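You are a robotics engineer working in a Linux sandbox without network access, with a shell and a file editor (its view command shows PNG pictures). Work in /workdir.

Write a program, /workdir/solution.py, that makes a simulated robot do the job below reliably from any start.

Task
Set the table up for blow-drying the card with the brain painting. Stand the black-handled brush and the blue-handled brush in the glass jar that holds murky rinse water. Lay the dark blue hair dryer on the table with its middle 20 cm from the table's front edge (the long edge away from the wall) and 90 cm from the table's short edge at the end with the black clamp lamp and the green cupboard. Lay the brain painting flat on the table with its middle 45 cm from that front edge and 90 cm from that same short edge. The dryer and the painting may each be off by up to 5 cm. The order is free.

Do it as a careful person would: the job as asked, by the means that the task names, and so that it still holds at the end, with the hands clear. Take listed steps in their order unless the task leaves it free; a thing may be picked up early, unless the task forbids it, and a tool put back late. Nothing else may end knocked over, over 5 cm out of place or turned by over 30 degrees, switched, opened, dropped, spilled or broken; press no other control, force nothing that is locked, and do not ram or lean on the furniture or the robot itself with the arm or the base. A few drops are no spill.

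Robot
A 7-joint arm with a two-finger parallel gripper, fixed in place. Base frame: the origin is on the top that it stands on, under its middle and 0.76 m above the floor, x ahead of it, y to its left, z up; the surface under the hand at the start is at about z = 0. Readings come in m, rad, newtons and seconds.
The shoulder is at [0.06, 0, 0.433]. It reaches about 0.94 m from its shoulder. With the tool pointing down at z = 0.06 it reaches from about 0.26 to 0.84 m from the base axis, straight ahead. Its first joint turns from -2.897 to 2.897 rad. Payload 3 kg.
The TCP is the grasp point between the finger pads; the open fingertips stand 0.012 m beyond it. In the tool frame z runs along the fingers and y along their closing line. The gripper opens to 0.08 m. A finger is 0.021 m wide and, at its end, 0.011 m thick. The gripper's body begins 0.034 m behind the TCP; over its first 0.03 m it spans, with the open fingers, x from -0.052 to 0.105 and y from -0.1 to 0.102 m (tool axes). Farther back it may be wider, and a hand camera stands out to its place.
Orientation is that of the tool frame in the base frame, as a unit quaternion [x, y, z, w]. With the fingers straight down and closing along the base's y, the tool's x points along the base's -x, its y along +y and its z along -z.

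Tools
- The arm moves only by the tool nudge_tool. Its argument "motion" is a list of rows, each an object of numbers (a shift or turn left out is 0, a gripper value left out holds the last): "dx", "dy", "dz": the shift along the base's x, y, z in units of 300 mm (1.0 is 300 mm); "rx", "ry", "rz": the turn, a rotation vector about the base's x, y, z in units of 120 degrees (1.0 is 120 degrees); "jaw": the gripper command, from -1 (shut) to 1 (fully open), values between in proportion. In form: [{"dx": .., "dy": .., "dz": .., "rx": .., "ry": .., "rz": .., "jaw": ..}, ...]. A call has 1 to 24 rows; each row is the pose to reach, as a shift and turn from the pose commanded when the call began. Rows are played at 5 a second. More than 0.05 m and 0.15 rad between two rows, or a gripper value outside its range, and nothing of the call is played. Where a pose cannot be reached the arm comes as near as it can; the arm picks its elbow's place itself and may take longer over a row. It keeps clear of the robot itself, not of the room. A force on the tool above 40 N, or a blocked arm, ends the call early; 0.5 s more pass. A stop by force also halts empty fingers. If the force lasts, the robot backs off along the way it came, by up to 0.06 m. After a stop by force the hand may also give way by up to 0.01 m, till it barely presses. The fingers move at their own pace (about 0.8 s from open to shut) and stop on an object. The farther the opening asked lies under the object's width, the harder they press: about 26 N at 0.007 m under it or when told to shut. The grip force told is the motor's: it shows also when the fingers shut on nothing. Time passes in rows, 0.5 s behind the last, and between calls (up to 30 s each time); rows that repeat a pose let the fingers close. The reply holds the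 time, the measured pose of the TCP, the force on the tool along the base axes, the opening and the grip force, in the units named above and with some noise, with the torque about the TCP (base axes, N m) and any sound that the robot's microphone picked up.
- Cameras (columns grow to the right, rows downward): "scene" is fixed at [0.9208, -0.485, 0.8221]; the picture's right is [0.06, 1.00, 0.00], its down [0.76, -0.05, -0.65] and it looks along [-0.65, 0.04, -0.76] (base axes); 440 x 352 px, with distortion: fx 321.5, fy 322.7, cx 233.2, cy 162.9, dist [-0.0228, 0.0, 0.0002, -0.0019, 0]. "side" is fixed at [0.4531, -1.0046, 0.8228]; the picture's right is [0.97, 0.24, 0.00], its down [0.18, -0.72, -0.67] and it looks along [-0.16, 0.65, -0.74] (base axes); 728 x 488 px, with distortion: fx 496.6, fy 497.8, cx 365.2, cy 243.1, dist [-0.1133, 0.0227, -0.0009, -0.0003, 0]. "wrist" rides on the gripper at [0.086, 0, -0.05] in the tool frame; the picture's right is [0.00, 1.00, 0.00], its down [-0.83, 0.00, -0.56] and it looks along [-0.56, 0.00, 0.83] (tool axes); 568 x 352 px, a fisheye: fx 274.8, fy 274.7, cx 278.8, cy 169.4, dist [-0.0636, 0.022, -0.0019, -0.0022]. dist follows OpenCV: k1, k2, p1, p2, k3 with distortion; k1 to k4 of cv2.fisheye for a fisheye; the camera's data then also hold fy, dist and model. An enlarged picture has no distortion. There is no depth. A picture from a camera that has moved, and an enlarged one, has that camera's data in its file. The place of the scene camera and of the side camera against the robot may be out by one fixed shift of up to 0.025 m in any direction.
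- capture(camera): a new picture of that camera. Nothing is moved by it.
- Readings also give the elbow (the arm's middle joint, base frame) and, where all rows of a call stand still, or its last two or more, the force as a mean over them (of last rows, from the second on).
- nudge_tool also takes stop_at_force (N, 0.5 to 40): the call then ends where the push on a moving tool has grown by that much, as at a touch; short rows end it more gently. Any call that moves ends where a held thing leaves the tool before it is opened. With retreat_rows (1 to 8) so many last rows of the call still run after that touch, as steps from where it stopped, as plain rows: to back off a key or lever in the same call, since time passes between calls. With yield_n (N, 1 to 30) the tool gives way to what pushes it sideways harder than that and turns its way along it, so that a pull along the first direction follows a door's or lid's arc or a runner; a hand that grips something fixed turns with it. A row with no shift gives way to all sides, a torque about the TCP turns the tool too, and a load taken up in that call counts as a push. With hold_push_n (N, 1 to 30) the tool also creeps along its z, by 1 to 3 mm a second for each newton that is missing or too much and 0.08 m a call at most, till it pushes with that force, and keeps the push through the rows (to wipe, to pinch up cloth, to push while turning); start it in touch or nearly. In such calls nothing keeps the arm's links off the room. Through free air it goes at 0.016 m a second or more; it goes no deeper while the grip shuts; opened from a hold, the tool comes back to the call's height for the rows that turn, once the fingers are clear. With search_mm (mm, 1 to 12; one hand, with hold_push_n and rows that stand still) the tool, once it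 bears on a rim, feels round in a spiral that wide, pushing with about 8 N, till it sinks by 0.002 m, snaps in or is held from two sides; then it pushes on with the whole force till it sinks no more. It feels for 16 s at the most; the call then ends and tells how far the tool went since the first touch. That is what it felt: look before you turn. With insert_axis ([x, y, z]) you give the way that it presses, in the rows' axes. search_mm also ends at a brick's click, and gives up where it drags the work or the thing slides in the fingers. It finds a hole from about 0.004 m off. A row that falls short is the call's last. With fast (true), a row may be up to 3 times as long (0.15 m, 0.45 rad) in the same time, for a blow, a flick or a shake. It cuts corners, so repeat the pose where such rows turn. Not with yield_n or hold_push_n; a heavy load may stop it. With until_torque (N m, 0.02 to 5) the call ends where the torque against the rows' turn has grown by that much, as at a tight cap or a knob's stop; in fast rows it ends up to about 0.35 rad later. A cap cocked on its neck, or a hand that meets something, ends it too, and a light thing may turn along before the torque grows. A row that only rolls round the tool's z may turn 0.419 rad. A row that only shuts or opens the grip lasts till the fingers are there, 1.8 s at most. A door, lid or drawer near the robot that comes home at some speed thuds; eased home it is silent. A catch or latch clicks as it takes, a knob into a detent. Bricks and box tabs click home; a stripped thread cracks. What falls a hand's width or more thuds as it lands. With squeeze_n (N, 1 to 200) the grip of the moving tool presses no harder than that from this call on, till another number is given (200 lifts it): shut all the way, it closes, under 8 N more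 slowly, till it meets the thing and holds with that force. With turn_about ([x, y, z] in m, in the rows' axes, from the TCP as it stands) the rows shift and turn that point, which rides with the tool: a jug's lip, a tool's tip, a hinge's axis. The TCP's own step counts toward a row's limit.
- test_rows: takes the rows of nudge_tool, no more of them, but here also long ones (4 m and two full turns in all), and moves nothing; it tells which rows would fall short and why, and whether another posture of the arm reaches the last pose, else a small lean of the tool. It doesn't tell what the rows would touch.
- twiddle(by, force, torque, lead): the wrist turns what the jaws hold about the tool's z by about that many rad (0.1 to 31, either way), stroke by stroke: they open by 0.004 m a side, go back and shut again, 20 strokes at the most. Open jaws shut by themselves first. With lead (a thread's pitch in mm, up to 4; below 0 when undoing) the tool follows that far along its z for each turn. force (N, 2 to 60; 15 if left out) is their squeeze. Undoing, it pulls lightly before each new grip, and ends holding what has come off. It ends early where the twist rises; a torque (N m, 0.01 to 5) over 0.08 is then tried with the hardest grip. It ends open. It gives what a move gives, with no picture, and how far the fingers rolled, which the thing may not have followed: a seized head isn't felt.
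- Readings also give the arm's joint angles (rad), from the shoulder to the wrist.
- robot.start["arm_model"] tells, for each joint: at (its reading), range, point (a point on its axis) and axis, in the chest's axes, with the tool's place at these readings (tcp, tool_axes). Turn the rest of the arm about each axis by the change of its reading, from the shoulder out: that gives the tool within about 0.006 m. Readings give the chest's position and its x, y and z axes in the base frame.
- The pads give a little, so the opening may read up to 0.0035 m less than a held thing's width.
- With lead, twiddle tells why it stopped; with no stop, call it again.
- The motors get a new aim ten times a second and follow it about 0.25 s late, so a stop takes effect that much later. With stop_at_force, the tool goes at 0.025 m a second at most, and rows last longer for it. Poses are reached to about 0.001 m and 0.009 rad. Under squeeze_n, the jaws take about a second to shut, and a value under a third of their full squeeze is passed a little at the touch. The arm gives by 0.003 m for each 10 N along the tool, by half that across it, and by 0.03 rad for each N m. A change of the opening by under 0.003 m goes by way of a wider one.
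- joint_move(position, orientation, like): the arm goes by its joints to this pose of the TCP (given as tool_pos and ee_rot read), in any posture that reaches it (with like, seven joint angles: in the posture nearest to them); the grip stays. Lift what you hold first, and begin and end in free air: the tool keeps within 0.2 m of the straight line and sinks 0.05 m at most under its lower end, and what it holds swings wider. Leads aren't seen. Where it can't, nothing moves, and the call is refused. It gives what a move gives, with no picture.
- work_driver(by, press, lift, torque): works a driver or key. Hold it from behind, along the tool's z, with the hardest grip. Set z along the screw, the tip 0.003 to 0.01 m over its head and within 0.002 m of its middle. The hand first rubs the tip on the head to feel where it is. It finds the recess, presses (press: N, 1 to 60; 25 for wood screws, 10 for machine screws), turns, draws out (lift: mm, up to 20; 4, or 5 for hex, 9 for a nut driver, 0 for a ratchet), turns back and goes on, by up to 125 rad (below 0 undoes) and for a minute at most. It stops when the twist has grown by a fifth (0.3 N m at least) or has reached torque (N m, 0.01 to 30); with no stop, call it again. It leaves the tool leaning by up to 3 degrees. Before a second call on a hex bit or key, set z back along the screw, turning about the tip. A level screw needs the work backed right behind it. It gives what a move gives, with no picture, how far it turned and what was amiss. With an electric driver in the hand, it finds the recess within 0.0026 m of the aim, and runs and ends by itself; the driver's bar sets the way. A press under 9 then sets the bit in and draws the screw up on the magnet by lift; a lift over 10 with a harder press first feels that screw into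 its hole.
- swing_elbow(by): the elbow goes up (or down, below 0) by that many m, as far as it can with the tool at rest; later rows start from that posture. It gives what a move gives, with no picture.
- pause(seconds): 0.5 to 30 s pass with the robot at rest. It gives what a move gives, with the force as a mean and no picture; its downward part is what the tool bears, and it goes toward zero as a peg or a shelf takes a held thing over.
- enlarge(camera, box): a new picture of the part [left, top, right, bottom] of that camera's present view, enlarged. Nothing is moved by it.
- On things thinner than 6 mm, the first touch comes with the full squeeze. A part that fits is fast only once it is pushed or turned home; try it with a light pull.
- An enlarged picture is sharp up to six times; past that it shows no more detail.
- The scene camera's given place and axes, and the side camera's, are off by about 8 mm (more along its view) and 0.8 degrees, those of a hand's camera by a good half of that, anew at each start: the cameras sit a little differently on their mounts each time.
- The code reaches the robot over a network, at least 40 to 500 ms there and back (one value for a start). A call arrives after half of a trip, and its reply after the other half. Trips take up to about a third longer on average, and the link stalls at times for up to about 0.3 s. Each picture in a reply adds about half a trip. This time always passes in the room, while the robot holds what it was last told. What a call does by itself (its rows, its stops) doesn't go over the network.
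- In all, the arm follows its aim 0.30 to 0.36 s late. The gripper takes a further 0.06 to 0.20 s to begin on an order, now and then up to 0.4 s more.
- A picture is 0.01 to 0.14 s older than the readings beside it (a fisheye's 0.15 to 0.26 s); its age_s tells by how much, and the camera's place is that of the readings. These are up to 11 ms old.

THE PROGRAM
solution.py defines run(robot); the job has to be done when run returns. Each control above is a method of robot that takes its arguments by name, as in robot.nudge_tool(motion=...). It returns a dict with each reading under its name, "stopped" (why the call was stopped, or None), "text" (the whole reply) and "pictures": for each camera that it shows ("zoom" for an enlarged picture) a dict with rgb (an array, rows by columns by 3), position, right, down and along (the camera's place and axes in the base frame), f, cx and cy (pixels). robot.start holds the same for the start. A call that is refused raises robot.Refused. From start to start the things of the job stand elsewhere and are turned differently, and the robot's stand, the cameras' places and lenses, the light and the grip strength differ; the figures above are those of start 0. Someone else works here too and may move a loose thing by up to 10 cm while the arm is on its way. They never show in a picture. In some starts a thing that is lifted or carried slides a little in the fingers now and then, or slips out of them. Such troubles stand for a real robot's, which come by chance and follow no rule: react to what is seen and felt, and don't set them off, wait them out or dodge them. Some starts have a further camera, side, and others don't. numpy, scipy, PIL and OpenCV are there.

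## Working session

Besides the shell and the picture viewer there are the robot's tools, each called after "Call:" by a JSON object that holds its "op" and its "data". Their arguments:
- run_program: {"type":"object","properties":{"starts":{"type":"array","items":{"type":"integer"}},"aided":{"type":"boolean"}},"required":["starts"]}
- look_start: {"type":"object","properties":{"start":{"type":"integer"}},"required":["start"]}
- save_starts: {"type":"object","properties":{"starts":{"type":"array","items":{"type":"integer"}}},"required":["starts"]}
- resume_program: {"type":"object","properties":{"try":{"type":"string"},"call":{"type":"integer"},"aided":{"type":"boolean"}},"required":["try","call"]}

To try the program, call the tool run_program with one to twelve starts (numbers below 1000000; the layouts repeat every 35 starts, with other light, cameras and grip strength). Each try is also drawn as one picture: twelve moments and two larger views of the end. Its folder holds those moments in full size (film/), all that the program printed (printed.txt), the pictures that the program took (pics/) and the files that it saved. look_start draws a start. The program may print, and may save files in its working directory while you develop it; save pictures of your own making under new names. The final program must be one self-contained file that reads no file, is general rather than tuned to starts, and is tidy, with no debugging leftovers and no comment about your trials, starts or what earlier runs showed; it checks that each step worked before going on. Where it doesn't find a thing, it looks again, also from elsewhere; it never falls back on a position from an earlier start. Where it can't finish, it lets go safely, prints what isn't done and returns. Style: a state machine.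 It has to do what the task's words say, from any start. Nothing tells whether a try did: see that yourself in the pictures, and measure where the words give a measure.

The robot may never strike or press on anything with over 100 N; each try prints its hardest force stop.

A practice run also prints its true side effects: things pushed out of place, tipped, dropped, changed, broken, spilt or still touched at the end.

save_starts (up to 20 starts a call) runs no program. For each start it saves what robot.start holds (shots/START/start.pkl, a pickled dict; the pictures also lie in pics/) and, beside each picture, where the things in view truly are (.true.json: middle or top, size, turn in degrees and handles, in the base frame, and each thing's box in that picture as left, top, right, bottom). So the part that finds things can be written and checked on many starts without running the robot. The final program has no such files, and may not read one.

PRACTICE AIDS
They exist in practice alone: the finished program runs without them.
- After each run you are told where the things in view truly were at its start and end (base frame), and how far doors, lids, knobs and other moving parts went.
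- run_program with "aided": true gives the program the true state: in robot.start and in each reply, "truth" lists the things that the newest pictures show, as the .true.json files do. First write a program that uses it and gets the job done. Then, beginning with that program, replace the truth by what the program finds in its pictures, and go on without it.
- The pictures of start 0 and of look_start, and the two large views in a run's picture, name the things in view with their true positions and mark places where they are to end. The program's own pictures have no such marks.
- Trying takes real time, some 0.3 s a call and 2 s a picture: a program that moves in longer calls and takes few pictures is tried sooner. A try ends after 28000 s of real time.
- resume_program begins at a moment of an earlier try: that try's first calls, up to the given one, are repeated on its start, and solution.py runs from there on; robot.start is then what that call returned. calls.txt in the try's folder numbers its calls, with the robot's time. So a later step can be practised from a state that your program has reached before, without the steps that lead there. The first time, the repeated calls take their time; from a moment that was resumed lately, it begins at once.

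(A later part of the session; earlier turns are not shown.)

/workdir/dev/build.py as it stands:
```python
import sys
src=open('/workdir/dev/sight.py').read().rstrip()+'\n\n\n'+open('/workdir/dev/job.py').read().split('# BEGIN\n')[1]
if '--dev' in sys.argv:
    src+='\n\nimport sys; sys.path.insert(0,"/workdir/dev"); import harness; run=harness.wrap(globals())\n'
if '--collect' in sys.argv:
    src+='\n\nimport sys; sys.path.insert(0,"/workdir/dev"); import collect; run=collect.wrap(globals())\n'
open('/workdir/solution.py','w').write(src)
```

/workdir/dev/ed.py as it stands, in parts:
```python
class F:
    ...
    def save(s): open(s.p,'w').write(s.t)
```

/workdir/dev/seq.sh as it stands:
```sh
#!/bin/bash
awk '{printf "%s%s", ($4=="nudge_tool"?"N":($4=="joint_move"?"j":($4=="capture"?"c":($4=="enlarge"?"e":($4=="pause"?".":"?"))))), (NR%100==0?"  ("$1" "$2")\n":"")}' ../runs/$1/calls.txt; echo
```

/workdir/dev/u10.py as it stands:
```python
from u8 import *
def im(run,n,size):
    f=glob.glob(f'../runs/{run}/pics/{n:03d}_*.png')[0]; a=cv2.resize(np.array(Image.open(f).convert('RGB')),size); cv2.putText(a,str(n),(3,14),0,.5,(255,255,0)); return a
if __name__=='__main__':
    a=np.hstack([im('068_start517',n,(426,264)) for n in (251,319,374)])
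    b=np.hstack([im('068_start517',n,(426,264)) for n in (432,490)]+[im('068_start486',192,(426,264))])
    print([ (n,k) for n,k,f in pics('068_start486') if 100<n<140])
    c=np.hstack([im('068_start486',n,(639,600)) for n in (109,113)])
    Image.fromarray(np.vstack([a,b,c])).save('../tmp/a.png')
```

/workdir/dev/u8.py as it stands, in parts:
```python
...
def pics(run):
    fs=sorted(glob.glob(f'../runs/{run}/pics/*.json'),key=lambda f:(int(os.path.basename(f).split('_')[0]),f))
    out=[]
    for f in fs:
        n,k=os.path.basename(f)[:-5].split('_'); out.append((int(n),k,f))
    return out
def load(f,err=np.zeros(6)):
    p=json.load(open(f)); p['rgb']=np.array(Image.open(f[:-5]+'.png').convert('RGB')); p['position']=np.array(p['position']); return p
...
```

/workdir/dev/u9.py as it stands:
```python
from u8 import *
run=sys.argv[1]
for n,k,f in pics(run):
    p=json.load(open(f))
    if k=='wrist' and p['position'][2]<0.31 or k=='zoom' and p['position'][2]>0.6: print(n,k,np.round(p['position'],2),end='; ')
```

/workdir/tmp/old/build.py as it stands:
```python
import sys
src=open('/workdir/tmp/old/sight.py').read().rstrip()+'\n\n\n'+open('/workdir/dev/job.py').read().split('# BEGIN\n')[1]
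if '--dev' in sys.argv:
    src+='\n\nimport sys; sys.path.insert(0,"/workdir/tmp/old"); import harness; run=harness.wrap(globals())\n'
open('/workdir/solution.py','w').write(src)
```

View /workdir/tmp/a.png

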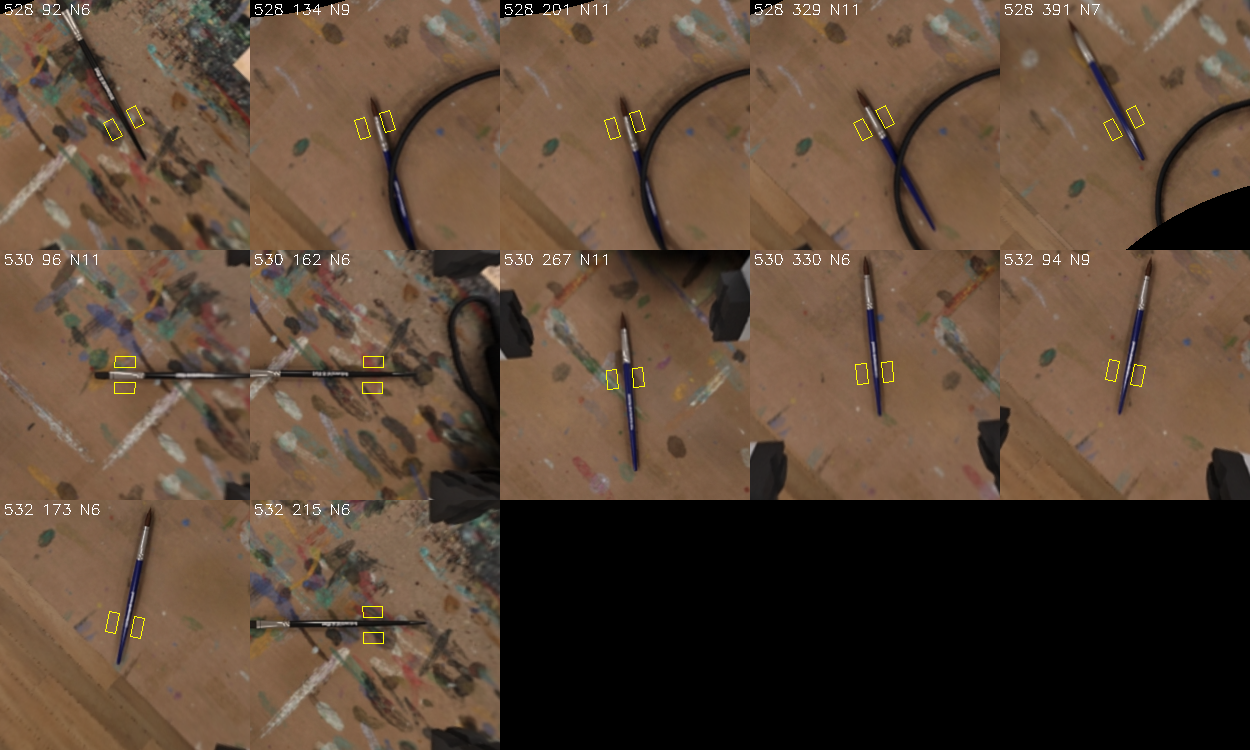

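Call:
{"op": "run_program", "data": {"starts": [537,538,539,540,541,542,543,544,545,546,547,548]}}

```text
start 537: the program ran to its end; ended at 448 s after 258 calls; force stops 0; side effects: none; picture: runs/071_start537/film.png
truly, at the start (base frame, m): flat brush middle [0.368, -0.551, 0.004], turned -45.0 degrees; rinse water jar middle [0.012, -0.351, 0.053], turned 62.0 degrees; round brush middle [0.224, -0.445, 0.004], turned 97.0 degrees; hair dryer middle [0.543, -0.482, 0.046], turned -26.0 degrees; work table front strip top [0.265, -0.654, 0.0], turned -45.0 degrees; brain painting middle [0.553, -0.32, 0.001]; paint-stained table middle top [0.439, -0.368, 0.0], turned -45.0 degrees; black lamp head middle [0.442, -0.039, 0.422], turned to -0.0 degrees (shut -25.0, open 40.0); white lamp head middle [0.846, -0.311, 0.442], turned to -0.0 degrees (shut -25.0, open 40.0); bottle cap middle [0.728, -0.014, 0.099], turned -30.0 degrees; bottle cap middle [0.781, -0.067, 0.099], turned -44.0 degrees; bottle cap middle [0.675, 0.039, 0.099], turned -30.0 degrees; black paint bottle middle [0.728, -0.014, 0.052], turned -30.0 degrees; red oxide paint bottle middle [0.781, -0.067, 0.052], turned -44.0 degrees; teal paint bottle middle [0.675, 0.039, 0.052], turned -30.0 degrees; speckled paint box lid middle [0.636, -0.083, 0.009], turned to 180.0 degrees (shut 0.0, open 180.0)
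truly, at the end (base frame, m): flat brush middle [-0.002, -0.344, 0.087], turned -16.0 degrees; rinse water jar middle [0.012, -0.351, 0.053], turned 62.0 degrees; round brush middle [-0.01, -0.348, 0.085], turned 0.0 degrees; hair dryer middle [0.395, -0.675, 0.046], turned 8.0 degrees; work table front strip top [0.265, -0.654, 0.0], turned -45.0 degrees; brain painting middle [0.565, -0.495, 0.001]; paint-stained table middle top [0.439, -0.368, 0.0], turned -45.0 degrees
truly, parts that move: black lamp head turns from -25 (shut) to 40 (open) degrees: -0 at the start, -0 to -0 on the way, -0 at the end; white lamp head turns from -25 (shut) to 40 (open) degrees: -0 at the start, -0 to -0 on the way, -0 at the end; speckled paint box lid turns from 0 (shut) to 180 (open) degrees: 180 at the start, 180 to 180 on the way, 180 at the end; dryer speed switch slides from 0 (shut) to 16 (open) mm: -0 at the start, -0 to -0 on the way, -0 at the end; dryer heat switch slides from 0 (shut) to 16 (open) mm: 16 at the start, 16 to 16 on the way, 16 at the end; dryer filter lid turns from 0 (shut) to 110 (open) degrees: -0 at the start, -0 to -0 on the way, -0 at the end; cool shot button slides from 0 (shut) to 4 (open) mm: -0 at the start, -0 to -0 on the way, -0 at the end
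Done.

start 538: the program ran to its end; ended at 642 s after 317 calls; force stops 0; side effects: none; picture: runs/071_start538/film.png
truly, at the start (base frame, m): flat brush middle [0.287, -0.457, 0.004], turned -29.0 degrees; rinse water jar middle [-0.008, -0.388, 0.053], turned -29.0 degrees; round brush middle [0.32, -0.612, 0.004], turned -70.0 degrees; hair dryer middle [0.532, -0.442, 0.071], turned 123.0 degrees; work table front strip top [0.265, -0.654, 0.0], turned -45.0 degrees; brain painting middle [0.557, -0.319, 0.001]; paint-stained table middle top [0.439, -0.368, 0.0], turned -45.0 degrees; black lamp head middle [0.442, -0.039, 0.422], turned to -0.0 degrees (shut -25.0, open 40.0); dryer filter lid middle [0.415, -0.383, 0.047], turned to -0.0 degrees (shut 0.0, open 110.0); dryer heat switch middle [0.528, -0.375, 0.078], slid to 0.016 (shut 0.0, open 0.016); cool shot button middle [0.509, -0.419, 0.052], slid to -0.0 (shut 0.0, open 0.004)
truly, at the end (base frame, m): flat brush middle [0.01, -0.388, 0.087], turned -151.0 degrees; rinse water jar middle [-0.008, -0.388, 0.053], turned -29.0 degrees; round brush middle [0.009, -0.38, 0.082], turned -151.0 degrees; hair dryer middle [0.39, -0.695, 0.048], turned 33.0 degrees; work table front strip top [0.265, -0.654, 0.0], turned -45.0 degrees; brain painting middle [0.567, -0.501, 0.001]; paint-stained table middle top [0.439, -0.368, 0.0], turned -45.0 degrees
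truly, parts that move: black lamp head turns from -25 (shut) to 40 (open) degrees: -0 at the start, -0 to -0 on the way, -0 at the end; dryer filter lid turns from 0 (shut) to 110 (open) degrees: -0 at the start, -0 to -0 on the way, -0 at the end; dryer heat switch slides from 0 (shut) to 16 (open) mm: 16 at the start, 16 to 16 on the way, 16 at the end; cool shot button slides from 0 (shut) to 4 (open) mm: -0 at the start, -0 to -0 on the way, -0 at the end; dryer speed switch slides from 0 (shut) to 16 (open) mm: 0 at the start, 0 to 0 on the way, 0 at the end
GRASP_DRYER: a motion ended early (stopped in row 7: the held thing left the tool; the commanded pose is now the measured one)
Done.

start 539: the program ran to its end; ended at 690 s after 417 calls; force stops 0; side effects: none; picture: runs/071_start539/film.png
truly, at the start (base frame, m): flat brush middle [0.333, -0.412, 0.004], turned -26.0 degrees; rinse water jar middle [0.176, -0.474, 0.053], turned 6.0 degrees; round brush middle [0.217, -0.643, 0.004], turned 75.0 degrees; hair dryer middle [0.595, -0.534, 0.046], turned 129.0 degrees; work table front strip top [0.265, -0.654, 0.0], turned -45.0 degrees; brain painting middle [0.553, -0.32, 0.001]; paint-stained table middle top [0.439, -0.368, 0.0], turned -45.0 degrees; black lamp head middle [0.442, -0.039, 0.422], turned to -0.0 degrees (shut -25.0, open 40.0); white lamp head middle [0.846, -0.311, 0.442], turned to -0.0 degrees (shut -25.0, open 40.0); bottle cap middle [0.728, -0.014, 0.099], turned -30.0 degrees; bottle cap middle [0.781, -0.067, 0.099], turned -44.0 degrees; bottle cap middle [0.675, 0.039, 0.099], turned -30.0 degrees; black paint bottle middle [0.728, -0.014, 0.052], turned -30.0 degrees; red oxide paint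 bottle middle [0.781, -0.067, 0.052], turned -44.0 degrees; speckled paint box lid middle [0.636, -0.083, 0.009], turned to 180.0 degrees (shut 0.0, open 180.0); grey paint pan middle [0.612, -0.168, 0.008], turned -43.0 degrees
truly, at the end (base frame, m): flat brush middle [0.171, -0.498, 0.096], turned 61.0 degrees; rinse water jar middle [0.176, -0.474, 0.053], turned 6.0 degrees; round brush middle [0.156, -0.463, 0.085], turned -32.0 degrees; hair dryer middle [0.397, -0.679, 0.046], turned 67.0 degrees; work table front strip top [0.265, -0.654, 0.0], turned -45.0 degrees; brain painting middle [0.57, -0.495, 0.001]; paint-stained table middle top [0.439, -0.368, 0.0], turned -45.0 degrees; dryer filter lid middle [0.375, -0.548, 0.047], turned to -0.0 degrees (shut 0.0, open 110.0); cool shot button middle [0.397, -0.645, 0.031], slid to -0.0 (shut 0.0, open 0.004); dryer speed switch middle [0.43, -0.634, 0.045], slid to -0.0 (shut 0.0, open 0.016); dryer heat switch middle [0.45, -0.638, 0.041], slid to 0.016 (shut 0.0, open 0.016)
truly, parts that move: black lamp head turns from -25 (shut) to 40 (open) degrees: -0 at the start, -0 to -0 on the way, -0 at the end; white lamp head turns from -25 (shut) to 40 (open) degrees: -0 at the start, -0 to -0 on the way, -0 at the end; speckled paint box lid turns from 0 (shut) to 180 (open) degrees: 180 at the start, 180 to 180 on the way, 180 at the end; dryer filter lid turns from 0 (shut) to 110 (open) degrees: -0 at the start, -0 to -0 on the way, -0 at the end; dryer speed switch slides from 0 (shut) to 16 (open) mm: -0 at the start, -0 to -0 on the way, -0 at the end; cool shot button slides from 0 (shut) to 4 (open) mm: -0 at the start, -0 to -0 on the way, -0 at the end; dryer heat switch slides from 0 (shut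) to 16 (open) mm: 16 at the start, 16 to 16 on the way, 16 at the end
AIM_BRUSH: the arm finds no pose for the next step
AIM_BRUSH: the arm finds no pose for the next step
Done.

start 540: the program ran to its end; ended at 727 s after 436 calls; force stops 0; side effects: none; picture: runs/071_start540/film.png
truly, at the start (base frame, m): flat brush middle [0.287, -0.352, 0.004], turned -68.0 degrees; rinse water jar middle [0.118, -0.614, 0.053], turned 37.0 degrees; round brush middle [0.331, -0.663, 0.004], turned -111.0 degrees; hair dryer middle [0.575, -0.552, 0.046], turned 97.0 degrees; work table front strip top [0.265, -0.654, 0.0], turned -45.0 degrees; brain painting middle [0.553, -0.32, 0.001]; paint-stained table middle top [0.439, -0.368, 0.0], turned -45.0 degrees
truly, at the end (base frame, m): flat brush middle [0.135, -0.608, 0.087], turned 177.0 degrees; rinse water jar middle [0.118, -0.614, 0.053], turned 37.0 degrees; round brush middle [0.128, -0.616, 0.076], turned -177.0 degrees; hair dryer middle [0.397, -0.673, 0.046], turned 75.0 degrees; work table front strip top [0.265, -0.654, 0.0], turned -45.0 degrees; brain painting middle [0.565, -0.5, 0.001]; paint-stained table middle top [0.439, -0.368, 0.0], turned -45.0 degrees; dryer filter lid middle [0.357, -0.546, 0.047], turned to -0.0 degrees (shut 0.0, open 110.0); cool shot button middle [0.393, -0.639, 0.031], slid to -0.0 (shut 0.0, open 0.004); dryer speed switch middle [0.423, -0.623, 0.045], slid to -0.0 (shut 0.0, open 0.016); dryer heat switch middle [0.444, -0.624, 0.041], slid to 0.016 (shut 0.0, open 0.016)
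truly, parts that move: dryer filter lid turns from 0 (shut) to 110 (open) degrees: -0 at the start, -0 to -0 on the way, -0 at the end; dryer speed switch slides from 0 (shut) to 16 (open) mm: -0 at the start, -0 to -0 on the way, -0 at the end; dryer heat switch slides from 0 (shut) to 16 (open) mm: 16 at the start, 16 to 16 on the way, 16 at the end; cool shot button slides from 0 (shut) to 4 (open) mm: -0 at the start, -0 to -0 on the way, -0 at the end; black lamp head turns from -25 (shut) to 40 (open) degrees: -0 at the start, -0 to -0 on the way, -0 at the end
GRASP_BRUSH: the fingers have not closed on the blue-handled brush
Done.

start 541: the program ran to its end; ended at 832 s after 428 calls; force stops 0; side effects: none; picture: runs/071_start541/film.png
truly, at the start (base frame, m): flat brush middle [0.309, 0.131, 0.004], turned -88.0 degrees; rinse water jar middle [0.241, -0.193, 0.053], turned 45.0 degrees; round brush middle [0.52, 0.175, 0.004], turned 45.0 degrees; hair dryer middle [0.502, 0.363, 0.046], turned 145.0 degrees; work table front strip top [0.513, 0.124, 0.0], turned 45.0 degrees; brain painting middle [0.179, 0.412, 0.001]; paint-stained table middle top [0.226, 0.297, 0.0], turned 45.0 degrees
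truly, at the end (base frame, m): flat brush middle [0.258, -0.174, 0.096], turned -111.0 degrees; rinse water jar middle [0.241, -0.193, 0.053], turned 45.0 degrees; round brush middle [0.249, -0.176, 0.082], turned -117.0 degrees; hair dryer middle [0.536, 0.253, 0.046], turned 143.0 degrees; work table front strip top [0.513, 0.124, 0.0], turned 45.0 degrees; brain painting middle [0.353, 0.427, 0.001]; paint-stained table middle top [0.226, 0.297, 0.0], turned 45.0 degrees
truly, parts that move: cool shot button slides from 0 (shut) to 4 (open) mm: -0 at the start, -0 to -0 on the way, -0 at the end; dryer speed switch slides from 0 (shut) to 16 (open) mm: -0 at the start, -0 to -0 on the way, -0 at the end; dryer filter lid turns from 0 (shut) to 110 (open) degrees: -0 at the start, -0 to -0 on the way, -0 at the end; dryer heat switch slides from 0 (shut) to 16 (open) mm: 16 at the start, 16 to 16 on the way, 16 at the end; white lamp head turns from -25 (shut) to 40 (open) degrees: -0 at the start, -0 to -0 on the way, -0 at the end; black lamp head turns from -25 (shut) to 40 (open) degrees: -0 at the start, -0 to -0 on the way, -0 at the end
GRASP_BRUSH: the fingers have not closed on the blue-handled brush
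GRASP_BRUSH: a motion ended early (stopped in row 8: the held thing left the tool; the commanded pose is now the measured one)
AIM_BRUSH: a motion ended early (the held thing left the tool; the commanded pose is now the measured one)
Done.

start 542: the program ran to its end; ended at 408 s after 258 calls; force stops 0; side effects: none; picture: runs/071_start542/film.png
truly, at the start (base frame, m): flat brush middle [0.404, -0.313, 0.004], turned 73.0 degrees; rinse water jar middle [0.028, -0.449, 0.053], turned 140.0 degrees; round brush middle [0.267, -0.543, 0.004], turned 153.0 degrees; hair dryer middle [0.585, -0.715, 0.046], turned 47.0 degrees; work table front strip top [0.265, -0.654, 0.0], turned -45.0 degrees; brain painting middle [0.553, -0.32, 0.001]; paint-stained table middle top [0.438, -0.368, 0.0], turned -45.0 degrees
truly, at the end (base frame, m): flat brush middle [0.041, -0.46, 0.087], turned 166.0 degrees; rinse water jar middle [0.028, -0.449, 0.053], turned 140.0 degrees; round brush middle [0.045, -0.453, 0.081], turned 160.0 degrees; hair dryer middle [0.399, -0.681, 0.046], turned 52.0 degrees; work table front strip top [0.265, -0.654, 0.0], turned -45.0 degrees; brain painting middle [0.571, -0.497, 0.001]; paint-stained table middle top [0.438, -0.368, 0.0], turned -45.0 degrees
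truly, parts that move: cool shot button slides from 0 (shut) to 4 (open) mm: -0 at the start, -0 to -0 on the way, -0 at the end; dryer filter lid turns from 0 (shut) to 110 (open) degrees: -0 at the start, -0 to -0 on the way, -0 at the end; dryer speed switch slides from 0 (shut) to 16 (open) mm: -0 at the start, -0 to -0 on the way, -0 at the end; dryer heat switch slides from 0 (shut) to 16 (open) mm: 16 at the start, 16 to 16 on the way, 16 at the end; black lamp head turns from -25 (shut) to 40 (open) degrees: -0 at the start, -0 to -0 on the way, -0 at the end
Done.

start 543: the program ran to its end; ended at 536 s after 329 calls; force stops 0; side effects: none; picture: runs/071_start543/film.png
truly, at the start (base frame, m): flat brush middle [0.355, -0.385, 0.004], turned -155.0 degrees; rinse water jar middle [0.125, -0.405, 0.053], turned -8.0 degrees; round brush middle [0.438, -0.776, 0.004], turned -77.0 degrees; hair dryer middle [0.569, -0.516, 0.046], turned -37.0 degrees; work table front strip top [0.265, -0.654, 0.0], turned -45.0 degrees; brain painting middle [0.553, -0.32, 0.001]; paint-stained table middle top [0.438, -0.368, 0.0], turned -45.0 degrees; black lamp head middle [0.442, -0.039, 0.422], turned to -0.0 degrees (shut -25.0, open 40.0); white lamp head middle [0.846, -0.311, 0.442], turned to -0.0 degrees (shut -25.0, open 40.0); violet paint pan middle [0.534, -0.145, 0.008], turned -43.0 degrees; indigo paint pan middle [0.516, -0.128, 0.008], turned -43.0 degrees; sap green paint pan middle [0.552, -0.161, 0.008], turned -43.0 degrees; burnt sienna paint pan middle [0.57, -0.178, 0.008], turned -43.0 degrees; speckled paint box middle [0.561, -0.165, 0.009], turned -43.0 degrees; magenta paint pan middle [0.558, -0.118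, 0.008], turned -43.0 degrees; cobalt blue paint pan middle [0.54, -0.102, 0.008], turned -43.0 degrees
truly, at the end (base frame, m): flat brush middle [0.133, -0.42, 0.086], turned 122.0 degrees; rinse water jar middle [0.125, -0.405, 0.053], turned -8.0 degrees; round brush middle [0.111, -0.419, 0.083], turned 42.0 degrees; hair dryer middle [0.388, -0.678, 0.046], turned 8.0 degrees; work table front strip top [0.265, -0.654, 0.0], turned -45.0 degrees; brain painting middle [0.569, -0.493, 0.001]; paint-stained table middle top [0.438, -0.368, 0.0], turned -45.0 degrees
truly, parts that move: black lamp head turns from -25 (shut) to 40 (open) degrees: -0 at the start, -0 to -0 on the way, -0 at the end; white lamp head turns from -25 (shut) to 40 (open) degrees: -0 at the start, -0 to -0 on the way, -0 at the end; dryer speed switch slides from 0 (shut) to 16 (open) mm: -0 at the start, -0 to -0 on the way, -0 at the end; cool shot button slides from 0 (shut) to 4 (open) mm: -0 at the start, -0 to -0 on the way, -0 at the end; dryer heat switch slides from 0 (shut) to 16 (open) mm: 16 at the start, 16 to 16 on the way, 16 at the end; dryer filter lid turns from 0 (shut) to 110 (open) degrees: -0 at the start, -0 to -0 on the way, -0 at the end
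GRASP_BRUSH: the fingers have not closed on the black-handled brush
Done.

start 544: the program ran to its end; ended at 490 s after 255 calls; force stops 0; side effects: none; picture: runs/071_start544/film.png
truly, at the start (base frame, m): flat brush middle [0.28, 0.286, 0.004], turned -126.0 degrees; rinse water jar middle [0.278, -0.199, 0.053], turned 97.0 degrees; round brush middle [0.595, 0.109, 0.004], turned 56.0 degrees; hair dryer middle [0.449, 0.458, 0.046], turned -40.0 degrees; work table front strip top [0.513, 0.124, 0.0], turned 45.0 degrees; brain painting middle [0.179, 0.412, 0.001]; paint-stained table middle top [0.226, 0.297, 0.0], turned 45.0 degrees; dryer heat switch middle [0.473, 0.395, 0.041], slid to 0.016 (shut 0.0, open 0.016); dryer speed switch middle [0.483, 0.413, 0.045], slid to -0.0 (shut 0.0, open 0.016)
truly, at the end (base frame, m): flat brush middle [0.298, -0.184, 0.096], turned -116.0 degrees; rinse water jar middle [0.278, -0.199, 0.053], turned 97.0 degrees; round brush middle [0.291, -0.181, 0.085], turned -124.0 degrees; hair dryer middle [0.536, 0.249, 0.046], turned 109.0 degrees; work table front strip top [0.513, 0.124, 0.0], turned 45.0 degrees; brain painting middle [0.351, 0.423, 0.001]; paint-stained table middle top [0.226, 0.297, 0.0], turned 45.0 degrees
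truly, parts that move: dryer heat switch slides from 0 (shut) to 16 (open) mm: 16 at the start, 16 to 16 on the way, 16 at the end; dryer speed switch slides from 0 (shut) to 16 (open) mm: -0 at the start, -0 to -0 on the way, -0 at the end; dryer filter lid turns from 0 (shut) to 110 (open) degrees: -0 at the start, -0 to -0 on the way, -0 at the end; cool shot button slides from 0 (shut) to 4 (open) mm: -0 at the start, -0 to -0 on the way, -0 at the end; white lamp head turns from -25 (shut) to 40 (open) degrees: -0 at the start, -0 to -0 on the way, -0 at the end; black lamp head turns from -25 (shut) to 40 (open) degrees: -0 at the start, -0 to -0 on the way, -0 at the end
Done.

start 545: the program ran to its end; ended at 515 s after 259 calls; force stops 0; side effects: none; picture: runs/071_start545/film.png
truly, at the start (base frame, m): flat brush middle [0.423, -0.42, 0.004], turned -84.0 degrees; rinse water jar middle [0.098, -0.428, 0.053], turned -110.0 degrees; round brush middle [0.326, -0.712, 0.004], turned -122.0 degrees; hair dryer middle [0.569, -0.768, 0.046], turned 43.0 degrees; work table front strip top [0.265, -0.654, 0.0], turned -45.0 degrees; brain painting middle [0.553, -0.32, 0.001]; paint-stained table middle top [0.439, -0.368, 0.0], turned -45.0 degrees
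truly, at the end (base frame, m): flat brush middle [0.099, -0.411, 0.087], turned -120.0 degrees; rinse water jar middle [0.098, -0.428, 0.053], turned -110.0 degrees; round brush middle [0.106, -0.412, 0.082], turned -118.0 degrees; hair dryer middle [0.397, -0.684, 0.046], turned 35.0 degrees; work table front strip top [0.265, -0.654, 0.0], turned -45.0 degrees; brain painting middle [0.573, -0.492, 0.001]; paint-stained table middle top [0.439, -0.368, 0.0], turned -45.0 degrees; dryer filter lid middle [0.448, -0.561, 0.047], turned to -0.0 degrees (shut 0.0, open 110.0)
truly, parts that move: dryer filter lid turns from 0 (shut) to 110 (open) degrees: -0 at the start, -0 to -0 on the way, -0 at the end; cool shot button slides from 0 (shut) to 4 (open) mm: -0 at the start, -0 to -0 on the way, -0 at the end; dryer speed switch slides from 0 (shut) to 16 (open) mm: -0 at the start, -0 to -0 on the way, -0 at the end; dryer heat switch slides from 0 (shut) to 16 (open) mm: 16 at the start, 16 to 16 on the way, 16 at the end; white lamp head turns from -25 (shut) to 40 (open) degrees: -0 at the start, -0 to -0 on the way, -0 at the end; black lamp head turns from -25 (shut) to 40 (open) degrees: -0 at the start, -0 to -0 on the way, -0 at the end
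Done.

start 546: the program ran to its end; ended at 487 s after 299 calls; force stops 0; side effects: none; picture: runs/071_start546/film.png
truly, at the start (base frame, m): flat brush middle [0.39, 0.209, 0.004], turned -145.0 degrees; rinse water jar middle [0.412, -0.058, 0.053], turned -83.0 degrees; round brush middle [0.564, 0.055, 0.004], turned 82.0 degrees; hair dryer middle [0.223, 0.288, 0.046], turned 38.0 degrees; work table front strip top [0.513, 0.124, 0.0], turned 45.0 degrees; brain painting middle [0.178, 0.412, 0.001]; paint-stained table middle top [0.226, 0.297, 0.0], turned 45.0 degrees; dryer speed switch middle [0.274, 0.311, 0.045], slid to -0.0 (shut 0.0, open 0.016); dryer filter lid middle [0.268, 0.413, 0.047], turned to -0.0 degrees (shut 0.0, open 110.0); cool shot button middle [0.24, 0.318, 0.031], slid to -0.0 (shut 0.0, open 0.004); black lamp head middle [-0.102, 0.301, 0.422], turned to -0.0 degrees (shut -25.0, open 40.0); white lamp head middle [0.17, 0.704, 0.442], turned to -0.0 degrees (shut -25.0, open 40.0); viridian paint pan middle [0.086, 0.482, 0.008], turned 47.0 degrees; olive green paint pan middle [0.103, 0.5, 0.008], turned 47.0 degrees; yellow ochre paint pan middle [0.12, 0.518, 0.008], turned 47.0 degrees; lamp black paint pan middle [0.053, 0.447, 0.008], turned 47.0 degrees
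truly, at the end (base frame, m): flat brush middle [0.409, -0.039, 0.088], turned -46.0 degrees; rinse water jar middle [0.412, -0.058, 0.053], turned -83.0 degrees; round brush middle [0.407, -0.049, 0.076], turned -55.0 degrees; hair dryer middle [0.536, 0.254, 0.046], turned 107.0 degrees; work table front strip top [0.513, 0.124, 0.0], turned 45.0 degrees; brain painting middle [0.352, 0.429, 0.001]; paint-stained table middle top [0.226, 0.297, 0.0], turned 45.0 degrees
truly, parts that move: dryer speed switch slides from 0 (shut) to 16 (open) mm: -0 at the start, -0 to -0 on the way, -0 at the end; dryer filter lid turns from 0 (shut) to 110 (open) degrees: -0 at the start, -0 to -0 on the way, -0 at the end; cool shot button slides from 0 (shut) to 4 (open) mm: -0 at the start, -0 to -0 on the way, -0 at the end; black lamp head turns from -25 (shut) to 40 (open) degrees: -0 at the start, -0 to -0 on the way, -0 at the end; white lamp head turns from -25 (shut) to 40 (open) degrees: -0 at the start, -0 to -0 on the way, -0 at the end; dryer heat switch slides from 0 (shut) to 16 (open) mm: 16 at the start, 16 to 16 on the way, 16 at the end
Done.

start 547: the program ran to its end; ended at 492 s after 319 calls; force stops 0; side effects: none; picture: runs/071_start547/film.png
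truly, at the start (base frame, m): flat brush middle [0.41, -0.416, 0.004], turned 44.0 degrees; rinse water jar middle [0.194, -0.54, 0.053], turned -108.0 degrees; round brush middle [0.337, -0.723, 0.004], turned -179.0 degrees; hair dryer middle [0.623, -0.505, 0.046], turned 34.0 degrees; work table front strip top [0.265, -0.654, 0.0], turned -45.0 degrees; brain painting middle [0.553, -0.32, 0.001]; paint-stained table middle top [0.438, -0.368, 0.0], turned -45.0 degrees
truly, at the end (base frame, m): flat brush middle [0.21, -0.543, 0.086], turned 174.0 degrees; rinse water jar middle [0.194, -0.54, 0.053], turned -108.0 degrees; round brush middle [0.205, -0.534, 0.077], turned 168.0 degrees; hair dryer middle [0.392, -0.675, 0.046], turned 53.0 degrees; work table front strip top [0.265, -0.654, 0.0], turned -45.0 degrees; brain painting middle [0.572, -0.488, 0.001]; paint-stained table middle top [0.438, -0.368, 0.0], turned -45.0 degrees; dryer filter lid middle [0.403, -0.542, 0.047], turned to -0.0 degrees (shut 0.0, open 110.0); cool shot button middle [0.401, -0.642, 0.031], slid to -0.0 (shut 0.0, open 0.004); dryer speed switch middle [0.435, -0.639, 0.045], slid to -0.0 (shut 0.0, open 0.016); dryer heat switch middle [0.454, -0.648, 0.041], slid to 0.016 (shut 0.0, open 0.016)
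truly, parts that move: black lamp head turns from -25 (shut) to 40 (open) degrees: -0 at the start, -0 to -0 on the way, -0 at the end; cool shot button slides from 0 (shut) to 4 (open) mm: -0 at the start, -0 to -0 on the way, -0 at the end; dryer speed switch slides from 0 (shut) to 16 (open) mm: -0 at the start, -0 to -0 on the way, -0 at the end; dryer filter lid turns from 0 (shut) to 110 (open) degrees: -0 at the start, -0 to -0 on the way, -0 at the end; dryer heat switch slides from 0 (shut) to 16 (open) mm: 16 at the start, 16 to 16 on the way, 16 at the end; white lamp head turns from -25 (shut) to 40 (open) degrees: -0 at the start, -0 to -0 on the way, -0 at the end
Done.

start 548: the program ran to its end; ended at 691 s after 392 calls; force stops 0; side effects: none; picture: runs/071_start548/film.png
truly, at the start (base frame, m): flat brush middle [0.368, -0.552, 0.004], turned -45.0 degrees; rinse water jar middle [0.091, -0.547, 0.053], turned 175.0 degrees; round brush middle [0.222, -0.583, 0.004], turned 56.0 degrees; hair dryer middle [0.641, -0.521, 0.046], turned -135.0 degrees; work table front strip top [0.265, -0.654, 0.0], turned -45.0 degrees; brain painting middle [0.553, -0.32, 0.001]; paint-stained table middle top [0.438, -0.368, 0.0], turned -45.0 degrees
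truly, at the end (base frame, m): flat brush middle [0.102, -0.536, 0.086], turned -136.0 degrees; rinse water jar middle [0.091, -0.547, 0.053], turned 175.0 degrees; round brush middle [0.091, -0.531, 0.078], turned -147.0 degrees; hair dryer middle [0.383, -0.675, 0.046], turned -45.0 degrees; work table front strip top [0.265, -0.654, 0.0], turned -45.0 degrees; brain painting middle [0.568, -0.5, 0.001]; paint-stained table middle top [0.438, -0.368, 0.0], turned -45.0 degrees
truly, parts that move: dryer heat switch slides from 0 (shut) to 16 (open) mm: 16 at the start, 16 to 16 on the way, 16 at the end; dryer speed switch slides from 0 (shut) to 16 (open) mm: -0 at the start, -0 to -0 on the way, -0 at the end; black lamp head turns from -25 (shut) to 40 (open) degrees: -0 at the start, -0 to -0 on the way, -0 at the end; dryer filter lid turns from 0 (shut) to 110 (open) degrees: -0 at the start, -0 to -0 on the way, -0 at the end; cool shot button slides from 0 (shut) to 4 (open) mm: -0 at the start, -0 to -0 on the way, -0 at the end; white lamp head turns from -25 (shut) to 40 (open) degrees: -0 at the start, -0 to -0 on the way, -0 at the end
AIM_BRUSH: a motion ended early (stopped in row 10: the held thing left the tool; the commanded pose is now the measured one)
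Done.
```

```bash
cd /workdir/dev; ./seq.sh 071_start539; python3 u9.py 071_start539; cat > u11.py <<'E'
from u10 import *
run='071_start539'
Z=[n for n,k,f in pics(run) if k=='zoom' and json.load(open(f))['position'][2]>0.6]
t=[im(run,n,(426,400)) for n in Z][:9]
while len(t)%3: t.append(t[0]*0)
Image.fromarray(np.vstack([np.hstack(t[i:i+3]) for i in range(0,len(t),3)])).save('../tmp/a.png')
E
python3 u11.py
```

```text
NNj.cjj.cjj.cj.cj.cjj.cjj.cjj.cej.cejjjjjj.cejj.cejjj.cejj.cejj.ejj.ejj.ej.cNNNNNNjjjjjjN.eNjjjjjjNN  (100 166.9)
NNNNj.cejj.cejj.cejj.cejj.cejj.cej.ejjj.ejj.ej.cNNNNNNjjjjjjN.eNjjjjjjNNNNNNjj.cej.cejjjjjj.cejj.cej  (200 327.6)
jjj.cejj.cejj.ejjj.ejj.ejj.cNNNNNNjjjjN.eN.eNNNNjj.ejj.ejj.ejj.cNNNNNNNjjjjN.eN.eNNNNjjj.ejj.ejjjj.e  (300 511.6)
jj.cNNNNNNNNNNjj.cejj.cejj.cejj.cejj.cejj.cejj.ejj.ejj.ej.cNNNNNNNN.cjjjj.cejj.cejjj.cejj.cejjjjjj.c  (400 668.2)
ejj.cej.ejj.ejj.e
93 wrist [ 0.24 -0.56  0.21]; 111 zoom [-0.12 -0.61  0.85]; 177 wrist [ 0.24 -0.56  0.21]; 194 zoom [-0.12 -0.61  0.85]; 265 wrist [ 0.17 -0.82  0.18]; 279 zoom [-0.12 -0.61  0.85]; 283 zoom [-0.12 -0.61  0.85]; 304 wrist [ 0.17 -0.34  0.19]; 319 zoom [-0.12 -0.61  0.85]; 323 zoom [-0.12 -0.61  0.85]; 347 wrist [ 0.61 -0.67  0.26]; 405 wrist [ 0.64 -0.31  0.2 ]; 416 wrist [ 0.65 -0.49  0.2 ]; 
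```

View /workdir/tmp/a.png

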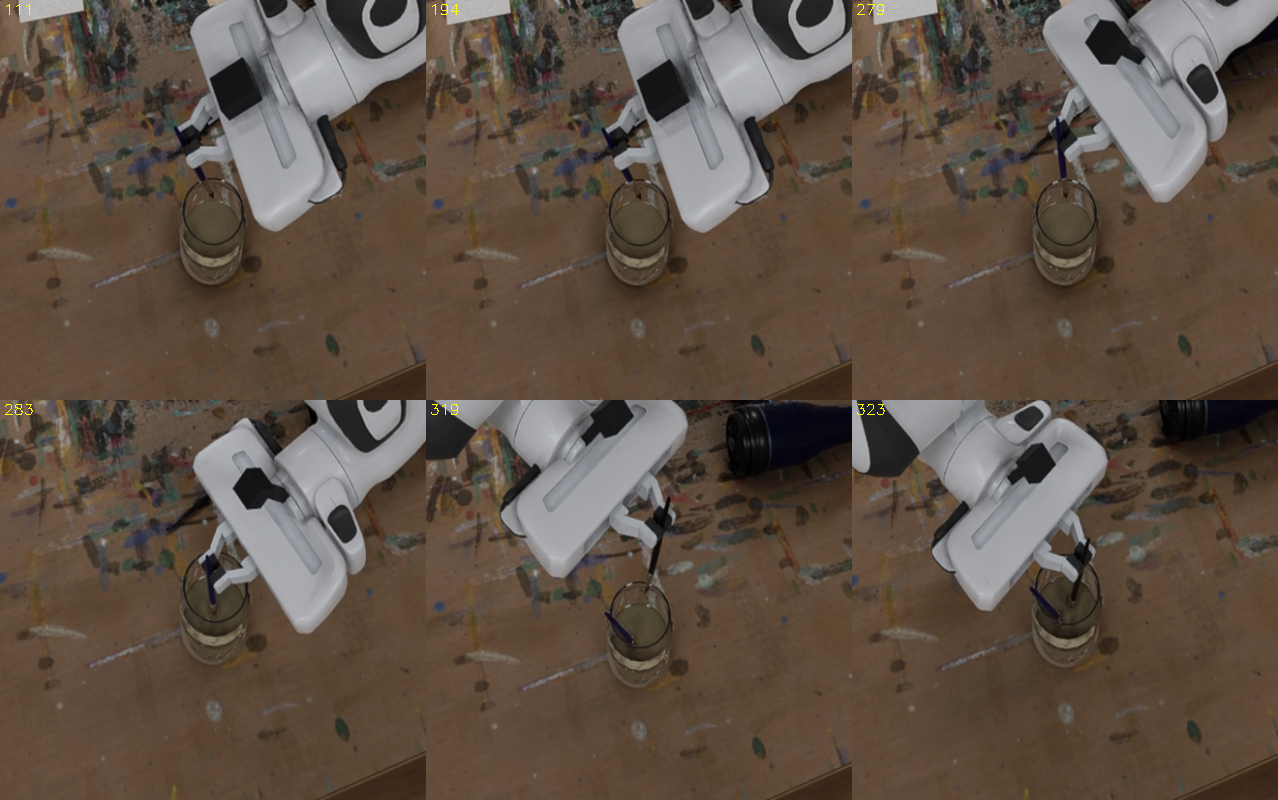

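```bash
cd /workdir; cat dev/harness.py | head -90; python3 dev/build.py --dev
```

```text
"""development only: records replies, logs states and truth"""
import pickle, time, numpy as np, cv2, traceback
class Rec:
    def __init__(s,robot):
        s._r=robot; s.start=robot.start; s.Refused=robot.Refused; s.calls=[]; s.tag=''; s.truth={}; s.clock=0; s.notes=[]; s.pics={}
        s.note(robot.start)
    def note(s,rep):
        for t in rep.get('truth') or []: s.truth[t['name']]=t
        s.clock=rep.get('clock',s.clock)
    def __getattr__(s,name):
        f=getattr(s._r,name)
        def call(**kw):
            try: rep=f(**kw)
            except s.Refused as e:
                s.calls.append(dict(name=name,kw=kw,refused=str(e),tag=s.tag)); raise
            s.note(rep); r=dict(rep)
            r['pictures']={k:dict(p,rgb=cv2.imencode('.png',p['rgb'])[1]) for k,p in (rep.get('pictures') or {}).items()}
            for k,p in (rep.get('pictures') or {}).items(): s.pics[id(p)]=(len(s.calls),k,p)
            s.calls.append(dict(name=name,kw=kw,rep=r,tag=s.tag))
            if rep.get('stopped'): s.log('   stop:',rep['stopped'][11:62],rep.get('tool_pos'),rep.get('force'))
            if name=='nudge_tool' and 'jaw' in kw['motion'][0]: s.log('   grip %.2f -> %.4f'%(kw['motion'][0]['jaw'],rep['opening']))
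            return rep
        return call
    def log(s,*a): print('[%3d %5.0f]'%(len(s.calls),s.clock),*a,file=s.file,flush=True)
class Replay:
    class Refused(Exception): pass
    class End(BaseException): pass
        d=pickle.load(open(path,'rb')); s.start=d['start']; s._calls=d['calls']; s.i=0
    def __getattr__(s,name):
        def call(**kw):
            if s.i>=len(s._calls) or s._calls[s.i]['name']!=name: raise s.End(s.i,name)
            c=s._calls[s.i]; s.i+=1
            if 'refused' in c: raise s.Refused(c['refused'])
            return decode(c['rep'])
        return call
def decode(rep):
    return dict(rep,pictures={k:dict(p,rgb=cv2.imdecode(p['rgb'],1)) for k,p in rep['pictures'].items()})
def wrap(G,logname='log.txt',save=True):
    inner=G['run']
    def run(robot):
        np.set_printoptions(precision=3,suppress=True,linewidth=170)
        rec=Rec(robot); rec.file=open(logname,'w'); jobs=[]; t0=time.time()
        fits=[]; bf=G['best_fit']
        def best_fit(*a):
            r=bf(*a); fits.append(r[1]); return r
        G['best_fit']=best_fit
        names={'blue-handled brush':'round brush','black-handled brush':'flat brush'}
        def hook(name):
            f=G[name]
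            def g(views,area,*a,**k):
                fits.clear(); t=time.time(); r=f(views,area,*a,**k); err=''; a=(*a,*k.values())
                T=rec.truth; hd=G['heading']
                plain=lambda x:x.name if hasattr(x,'blue') else x
                rec.notes.append(dict(name=name,tag=rec.tag,call=len(rec.calls),area=area,args=[plain(x) for x in a],truth=dict(T),hand=(jobs[0].arm.position,jobs[0].arm.rotation),held=jobs[0].hold is not None,
                    views=[(rec.pics[id(v.lens)][:2],v.place,v.axes,cv2.imencode('.png',np.isnan(v.rgb[...,0]).astype('u1'))[1]) for v in views if id(v.lens) in rec.pics]))
                if r is not None and name in('find_jar','find_card'):
                    t_=T.get({'find_jar':'rinse water jar','find_card':'brain painting'}[name])
                    if t_: err=(r.place-t_['centre'])[:2]*1000
                if r is not None and name=='find_dryer' and 'hair dryer' in T:
                    t_=T['hair dryer']; err=np.append((r.place+G['about_z'](r.yaw)@[0,-0.071*r.side,0]-t_['centre'])[:2]*1000,np.degrees(G['wrap'](r.yaw-np.radians(t_['yaw']))))
                if r is not None and name=='find_brush' and names[a[0].name] in T and jobs[0].hold is None:
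                    b=a[0]; t_=T[names[b.name]]; err=np.append((r.place+(b.tip+b.butt)/2*hd(r.yaw)-t_['centre'])[:2]*1000,np.degrees(G['wrap'](r.yaw-np.radians(t_['yaw']))))
                if r is not None and name=='find_standing' and names[a[0].name] in T:
                    err=((r[0]+r[1])/2-T[names[a[0].name]]['centre'])*1000
                if not isinstance(err,str): err='err '+str(np.round(err).astype(int))
                rec.log('  ',name,a[0].name[:5] if a and hasattr(a[0],'name') else '',len(views),'score %.2f'%max(fits,default=0),'NONE' if r is None else '',err,'%.1fs'%(time.time()-t))
                return r
            G[name]=g
        for n in('find_jar','find_card','find_dryer','find_brush','find_standing','find_edge'): hook(n)
        Job=G['Job']; step=Job.step
        def logged(job,state):
            if not jobs: jobs.append(job)
            rec.tag=state.name; rec.log(state.name,job.brush.name if 'BRUSH' in state.name else '',job.path.choice if job.path is not None and state.name[:4] in('GRAS','SLID','FETC') else '')
            r=step(job,state)
            if state.name=='FIND_TABLE' and job.scene.table and 'work table front strip' in rec.truth:
                st=rec.truth['work table front strip']; y=np.radians(st['yaw']); R=G['about_z'](y)
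                rec.log('   table err',np.round((job.scene.table.point(np.array([.9,.3,0]))-(st['top']+R@[.1,.175,0]))@R*1000)[:2],'yaw %.2f'%np.degrees(job.scene.table.yaw-y))
            return r
        Job.step=logged
        fh=G['find_held']
        def find_held(view,*args):
            job=jobs[0]; h=job.hold; a=job.arm
            rec.notes.append(dict(name='hold',call=len(rec.calls),truth=dict(rec.truth),hand=(a.position,a.rotation),hold=(h.brush.name,h.tip,h.direction),jar=job.scene.jar.place,views=[(rec.pics[id(view.lens)][:2],view.place,view.axes,None)]))
            fits.clear(); r=fh(view,*args); t=rec.truth.get(names[h.brush.name])
            rec.log('   find_held score %.2f'%max(fits),None if r is None else 'swing %.0f slide %.0f'%(np.degrees(r[0]),1000*(r[1]-h.ahead)),'true-believed',None if not t else np.round(((t['centre']-a.position)@a.rotation-h.tip+h.brush.length/2*h.direction)*1000),'open %.4f'%a.opening)
            return r
        G['find_held']=find_held
        pr=print
        def both(*a,**k): pr(*a,**k); rec.log('PRINT',*a)
```

Call:
{"op": "run_program", "data": {"starts": [539], "aided": true}}

```text
start 539: the program ran to its end; ended at 692 s after 415 calls; force stops 0; side effects: none; picture: runs/072_start539/film.png
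truly, at the start (base frame, m): flat brush middle [0.333, -0.412, 0.004], turned -26.0 degrees; rinse water jar middle [0.176, -0.474, 0.053], turned 6.0 degrees; round brush middle [0.217, -0.643, 0.004], turned 75.0 degrees; hair dryer middle [0.595, -0.534, 0.046], turned 129.0 degrees; work table front strip top [0.265, -0.654, 0.0], turned -45.0 degrees; brain painting middle [0.553, -0.32, 0.001]; paint-stained table middle top [0.439, -0.368, 0.0], turned -45.0 degrees; black lamp head middle [0.442, -0.039, 0.422], turned to -0.0 degrees (shut -25.0, open 40.0); white lamp head middle [0.846, -0.311, 0.442], turned to -0.0 degrees (shut -25.0, open 40.0); bottle cap middle [0.728, -0.014, 0.099], turned -30.0 degrees; bottle cap middle [0.781, -0.067, 0.099], turned -44.0 degrees; bottle cap middle [0.675, 0.039, 0.099], turned -30.0 degrees; black paint bottle middle [0.728, -0.014, 0.052], turned -30.0 degrees; red oxide paint bottle middle [0.781, -0.067, 0.052], turned -44.0 degrees; speckled paint box lid middle [0.636, -0.083, 0.009], turned to 180.0 degrees (shut 0.0, open 180.0); grey paint pan middle [0.612, -0.168, 0.008], turned -43.0 degrees
truly, at the end (base frame, m): flat brush middle [0.167, -0.488, 0.086], turned 56.0 degrees; rinse water jar middle [0.176, -0.474, 0.053], turned 6.0 degrees; round brush middle [0.155, -0.465, 0.085], turned -28.0 degrees; hair dryer middle [0.393, -0.68, 0.046], turned 25.0 degrees; work table front strip top [0.265, -0.654, 0.0], turned -45.0 degrees; brain painting middle [0.566, -0.499, 0.001]; paint-stained table middle top [0.439, -0.368, 0.0], turned -45.0 degrees; dryer filter lid middle [0.465, -0.568, 0.047], turned to -0.0 degrees (shut 0.0, open 110.0); cool shot button middle [0.416, -0.655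, 0.031], slid to -0.0 (shut 0.0, open 0.004); dryer speed switch middle [0.448, -0.668, 0.045], slid to -0.0 (shut 0.0, open 0.016)
truly, parts that move: black lamp head turns from -25 (shut) to 40 (open) degrees: -0 at the start, -0 to -0 on the way, -0 at the end; white lamp head turns from -25 (shut) to 40 (open) degrees: -0 at the start, -0 to -0 on the way, -0 at the end; speckled paint box lid turns from 0 (shut) to 180 (open) degrees: 180 at the start, 180 to 180 on the way, 180 at the end; dryer filter lid turns from 0 (shut) to 110 (open) degrees: -0 at the start, -0 to -0 on the way, -0 at the end; dryer speed switch slides from 0 (shut) to 16 (open) mm: -0 at the start, -0 to -0 on the way, -0 at the end; cool shot button slides from 0 (shut) to 4 (open) mm: -0 at the start, -0 to -0 on the way, -0 at the end; dryer heat switch slides from 0 (shut) to 16 (open) mm: 16 at the start, 16 to 16 on the way, 16 at the end
AIM_BRUSH: the arm finds no pose for the next step
AIM_BRUSH: the arm finds no pose for the next step
Done.
```

```bash
cd /workdir; python3 dev/build.py; md5sum solution.py tmp/sol_v15.py; ls runs/072_start539; grep -n -i "hold\|held\|aim" runs/072_start539/log.txt | cut -c1-220 | head -30
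```

```text
edd2e4036d159ff9f136ee94c7f88593  solution.py
edd2e4036d159ff9f136ee94c7f88593  tmp/sol_v15.py
calls.txt
film
film.png
log.txt
pics
printed.txt
rec.pkl
solution.py
21:[ 82   129] AIM_BRUSH blue-handled brush 
23:[ 91   144]    find_held score 0.50 swing -1 slide -55 true-believed [ 2. -0.  2.] open 0.0051
24:[ 91   144] AIM_BRUSH blue-handled brush 
25:[ 91   144] PRINT AIM_BRUSH: the arm finds no pose for the next step
44:[154   254] AIM_BRUSH blue-handled brush 
46:[163   268]    find_held score 0.52 swing 0 slide -56 true-believed [2. 1. 2.] open 0.0049
47:[163   268] AIM_BRUSH blue-handled brush 
48:[163   268] PRINT AIM_BRUSH: the arm finds no pose for the next step
67:[234   394] AIM_BRUSH blue-handled brush 
69:[241   405]    find_held score 0.74 swing 2 slide 4 true-believed [2. 0. 0.] open 0.0052
72:[244   413]    find_held score 0.79 swing -1 slide 11 true-believed [1. 0. 1.] open 0.0052
83:[270   461] AIM_BRUSH black-handled brush 
85:[278   475]    find_held score 0.62 swing 0 slide 3 true-believed [ 1.  0. -1.] open 0.0053
88:[281   483]    find_held score 0.59 swing 0 slide 1 true-believed [ 1. -0. -1.] open 0.0053
```

```bash
cd /workdir/dev; grep -l "find_held" *.py | xargs ls -lt | head; ls ../runs/*/rec.pkl | wc -l; grep -h "find_held" ../runs/0[3-7]*/log.txt | awk '{print}' | python3 -c "
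import sys,re
import numpy as np
R=[]
for l in sys.stdin:
    m=re.search(r'score ([-\d.]+) (None|swing (-?\d+) slide (-?\d+)) true-believed \[(.*?)\]',l)
    if not m: continue
    t=[float(x) for x in m[5].split()]
    R.append((float(m[1]),float(m[3] or 'nan'),float(m[4] or 'nan'),*t))
R=np.array(R); print(len(R))
np.set_printoptions(suppress=True,linewidth=150)
big=(np.linalg.norm(R[:,3:],axis=1)>9)|(np.abs(R[:,2])>17)|np.isnan(R[:,1])
print(R[big])
"
```

```text
-rw-r--r-- 1 agent agent 25825 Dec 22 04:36 sight.py
-rw-r--r-- 1 agent agent 59034 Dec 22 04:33 job.py
-rw-r--r-- 1 agent agent  1546 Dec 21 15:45 h5.py
-rw-r--r-- 1 agent agent  6967 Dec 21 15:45 harness.py
-rw-r--r-- 1 agent agent  2177 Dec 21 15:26 h4.py
-rw-r--r-- 1 agent agent  1159 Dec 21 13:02 h3.py
-rw-r--r-- 1 agent agent  1286 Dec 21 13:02 h2.py
-rw-r--r-- 1 agent agent  1473 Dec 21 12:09 chk.py
71
241
[[   0.8     0.     16.    -10.      1.      3.  ]
 [   0.54  -71.     12.    -35.     -0.     45.  ]
 [   0.01     nan     nan   -1.      0.      1.  ]
 [   0.19     nan     nan  -33.     -0.     46.  ]
 [   0.96  -28.      6.     -3.      0.     19.  ]
 [   0.51    0.     30.      4.     -0.     -0.  ]
 [   0.7   -24.     10.     -1.     -0.     15.  ]
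 [   0.06     nan     nan    1.      0.      1.  ]
 [   0.71  -27.     10.     -2.     -1.     18.  ]
 [   0.01     nan     nan   -1.     -0.     -4.  ]
 [   0.33   13.    -31.      0.      0.      1.  ]
 [   0.81   15.      7.     -2.      0.      9.  ]
 [   0.47   -2.     34.      3.      0.     -3.  ]
 [   1.07   64.     39.     17.     -0.     71.  ]
 [   0.73    2.     20.      4.     -0.      1.  ]
 [   0.99  -34.      1.     -9.      0.     19.  ]
 [   0.76  -25.      3.     -6.     -0.     17.  ]
 [  -0.01     nan     nan  201.   -449.    155.  ]
 [   0.03     nan     nan  187.   -256.    125.  ]
 [   1.01  -35.     13.     -2.     -0.     29.  ]
 [   0.55   -2.     37.     -1.     -0.     -1.  ]
 [   0.54    1.     19.      4.     -0.      2.  ]
 [   0.95  -25.      7.     -3.     -0.     13.  ]
 [   0.5    -1.    -55.      2.     -0.      2.  ]
 [   0.52    0.    -56.      2.      1.      2.  ]]
```

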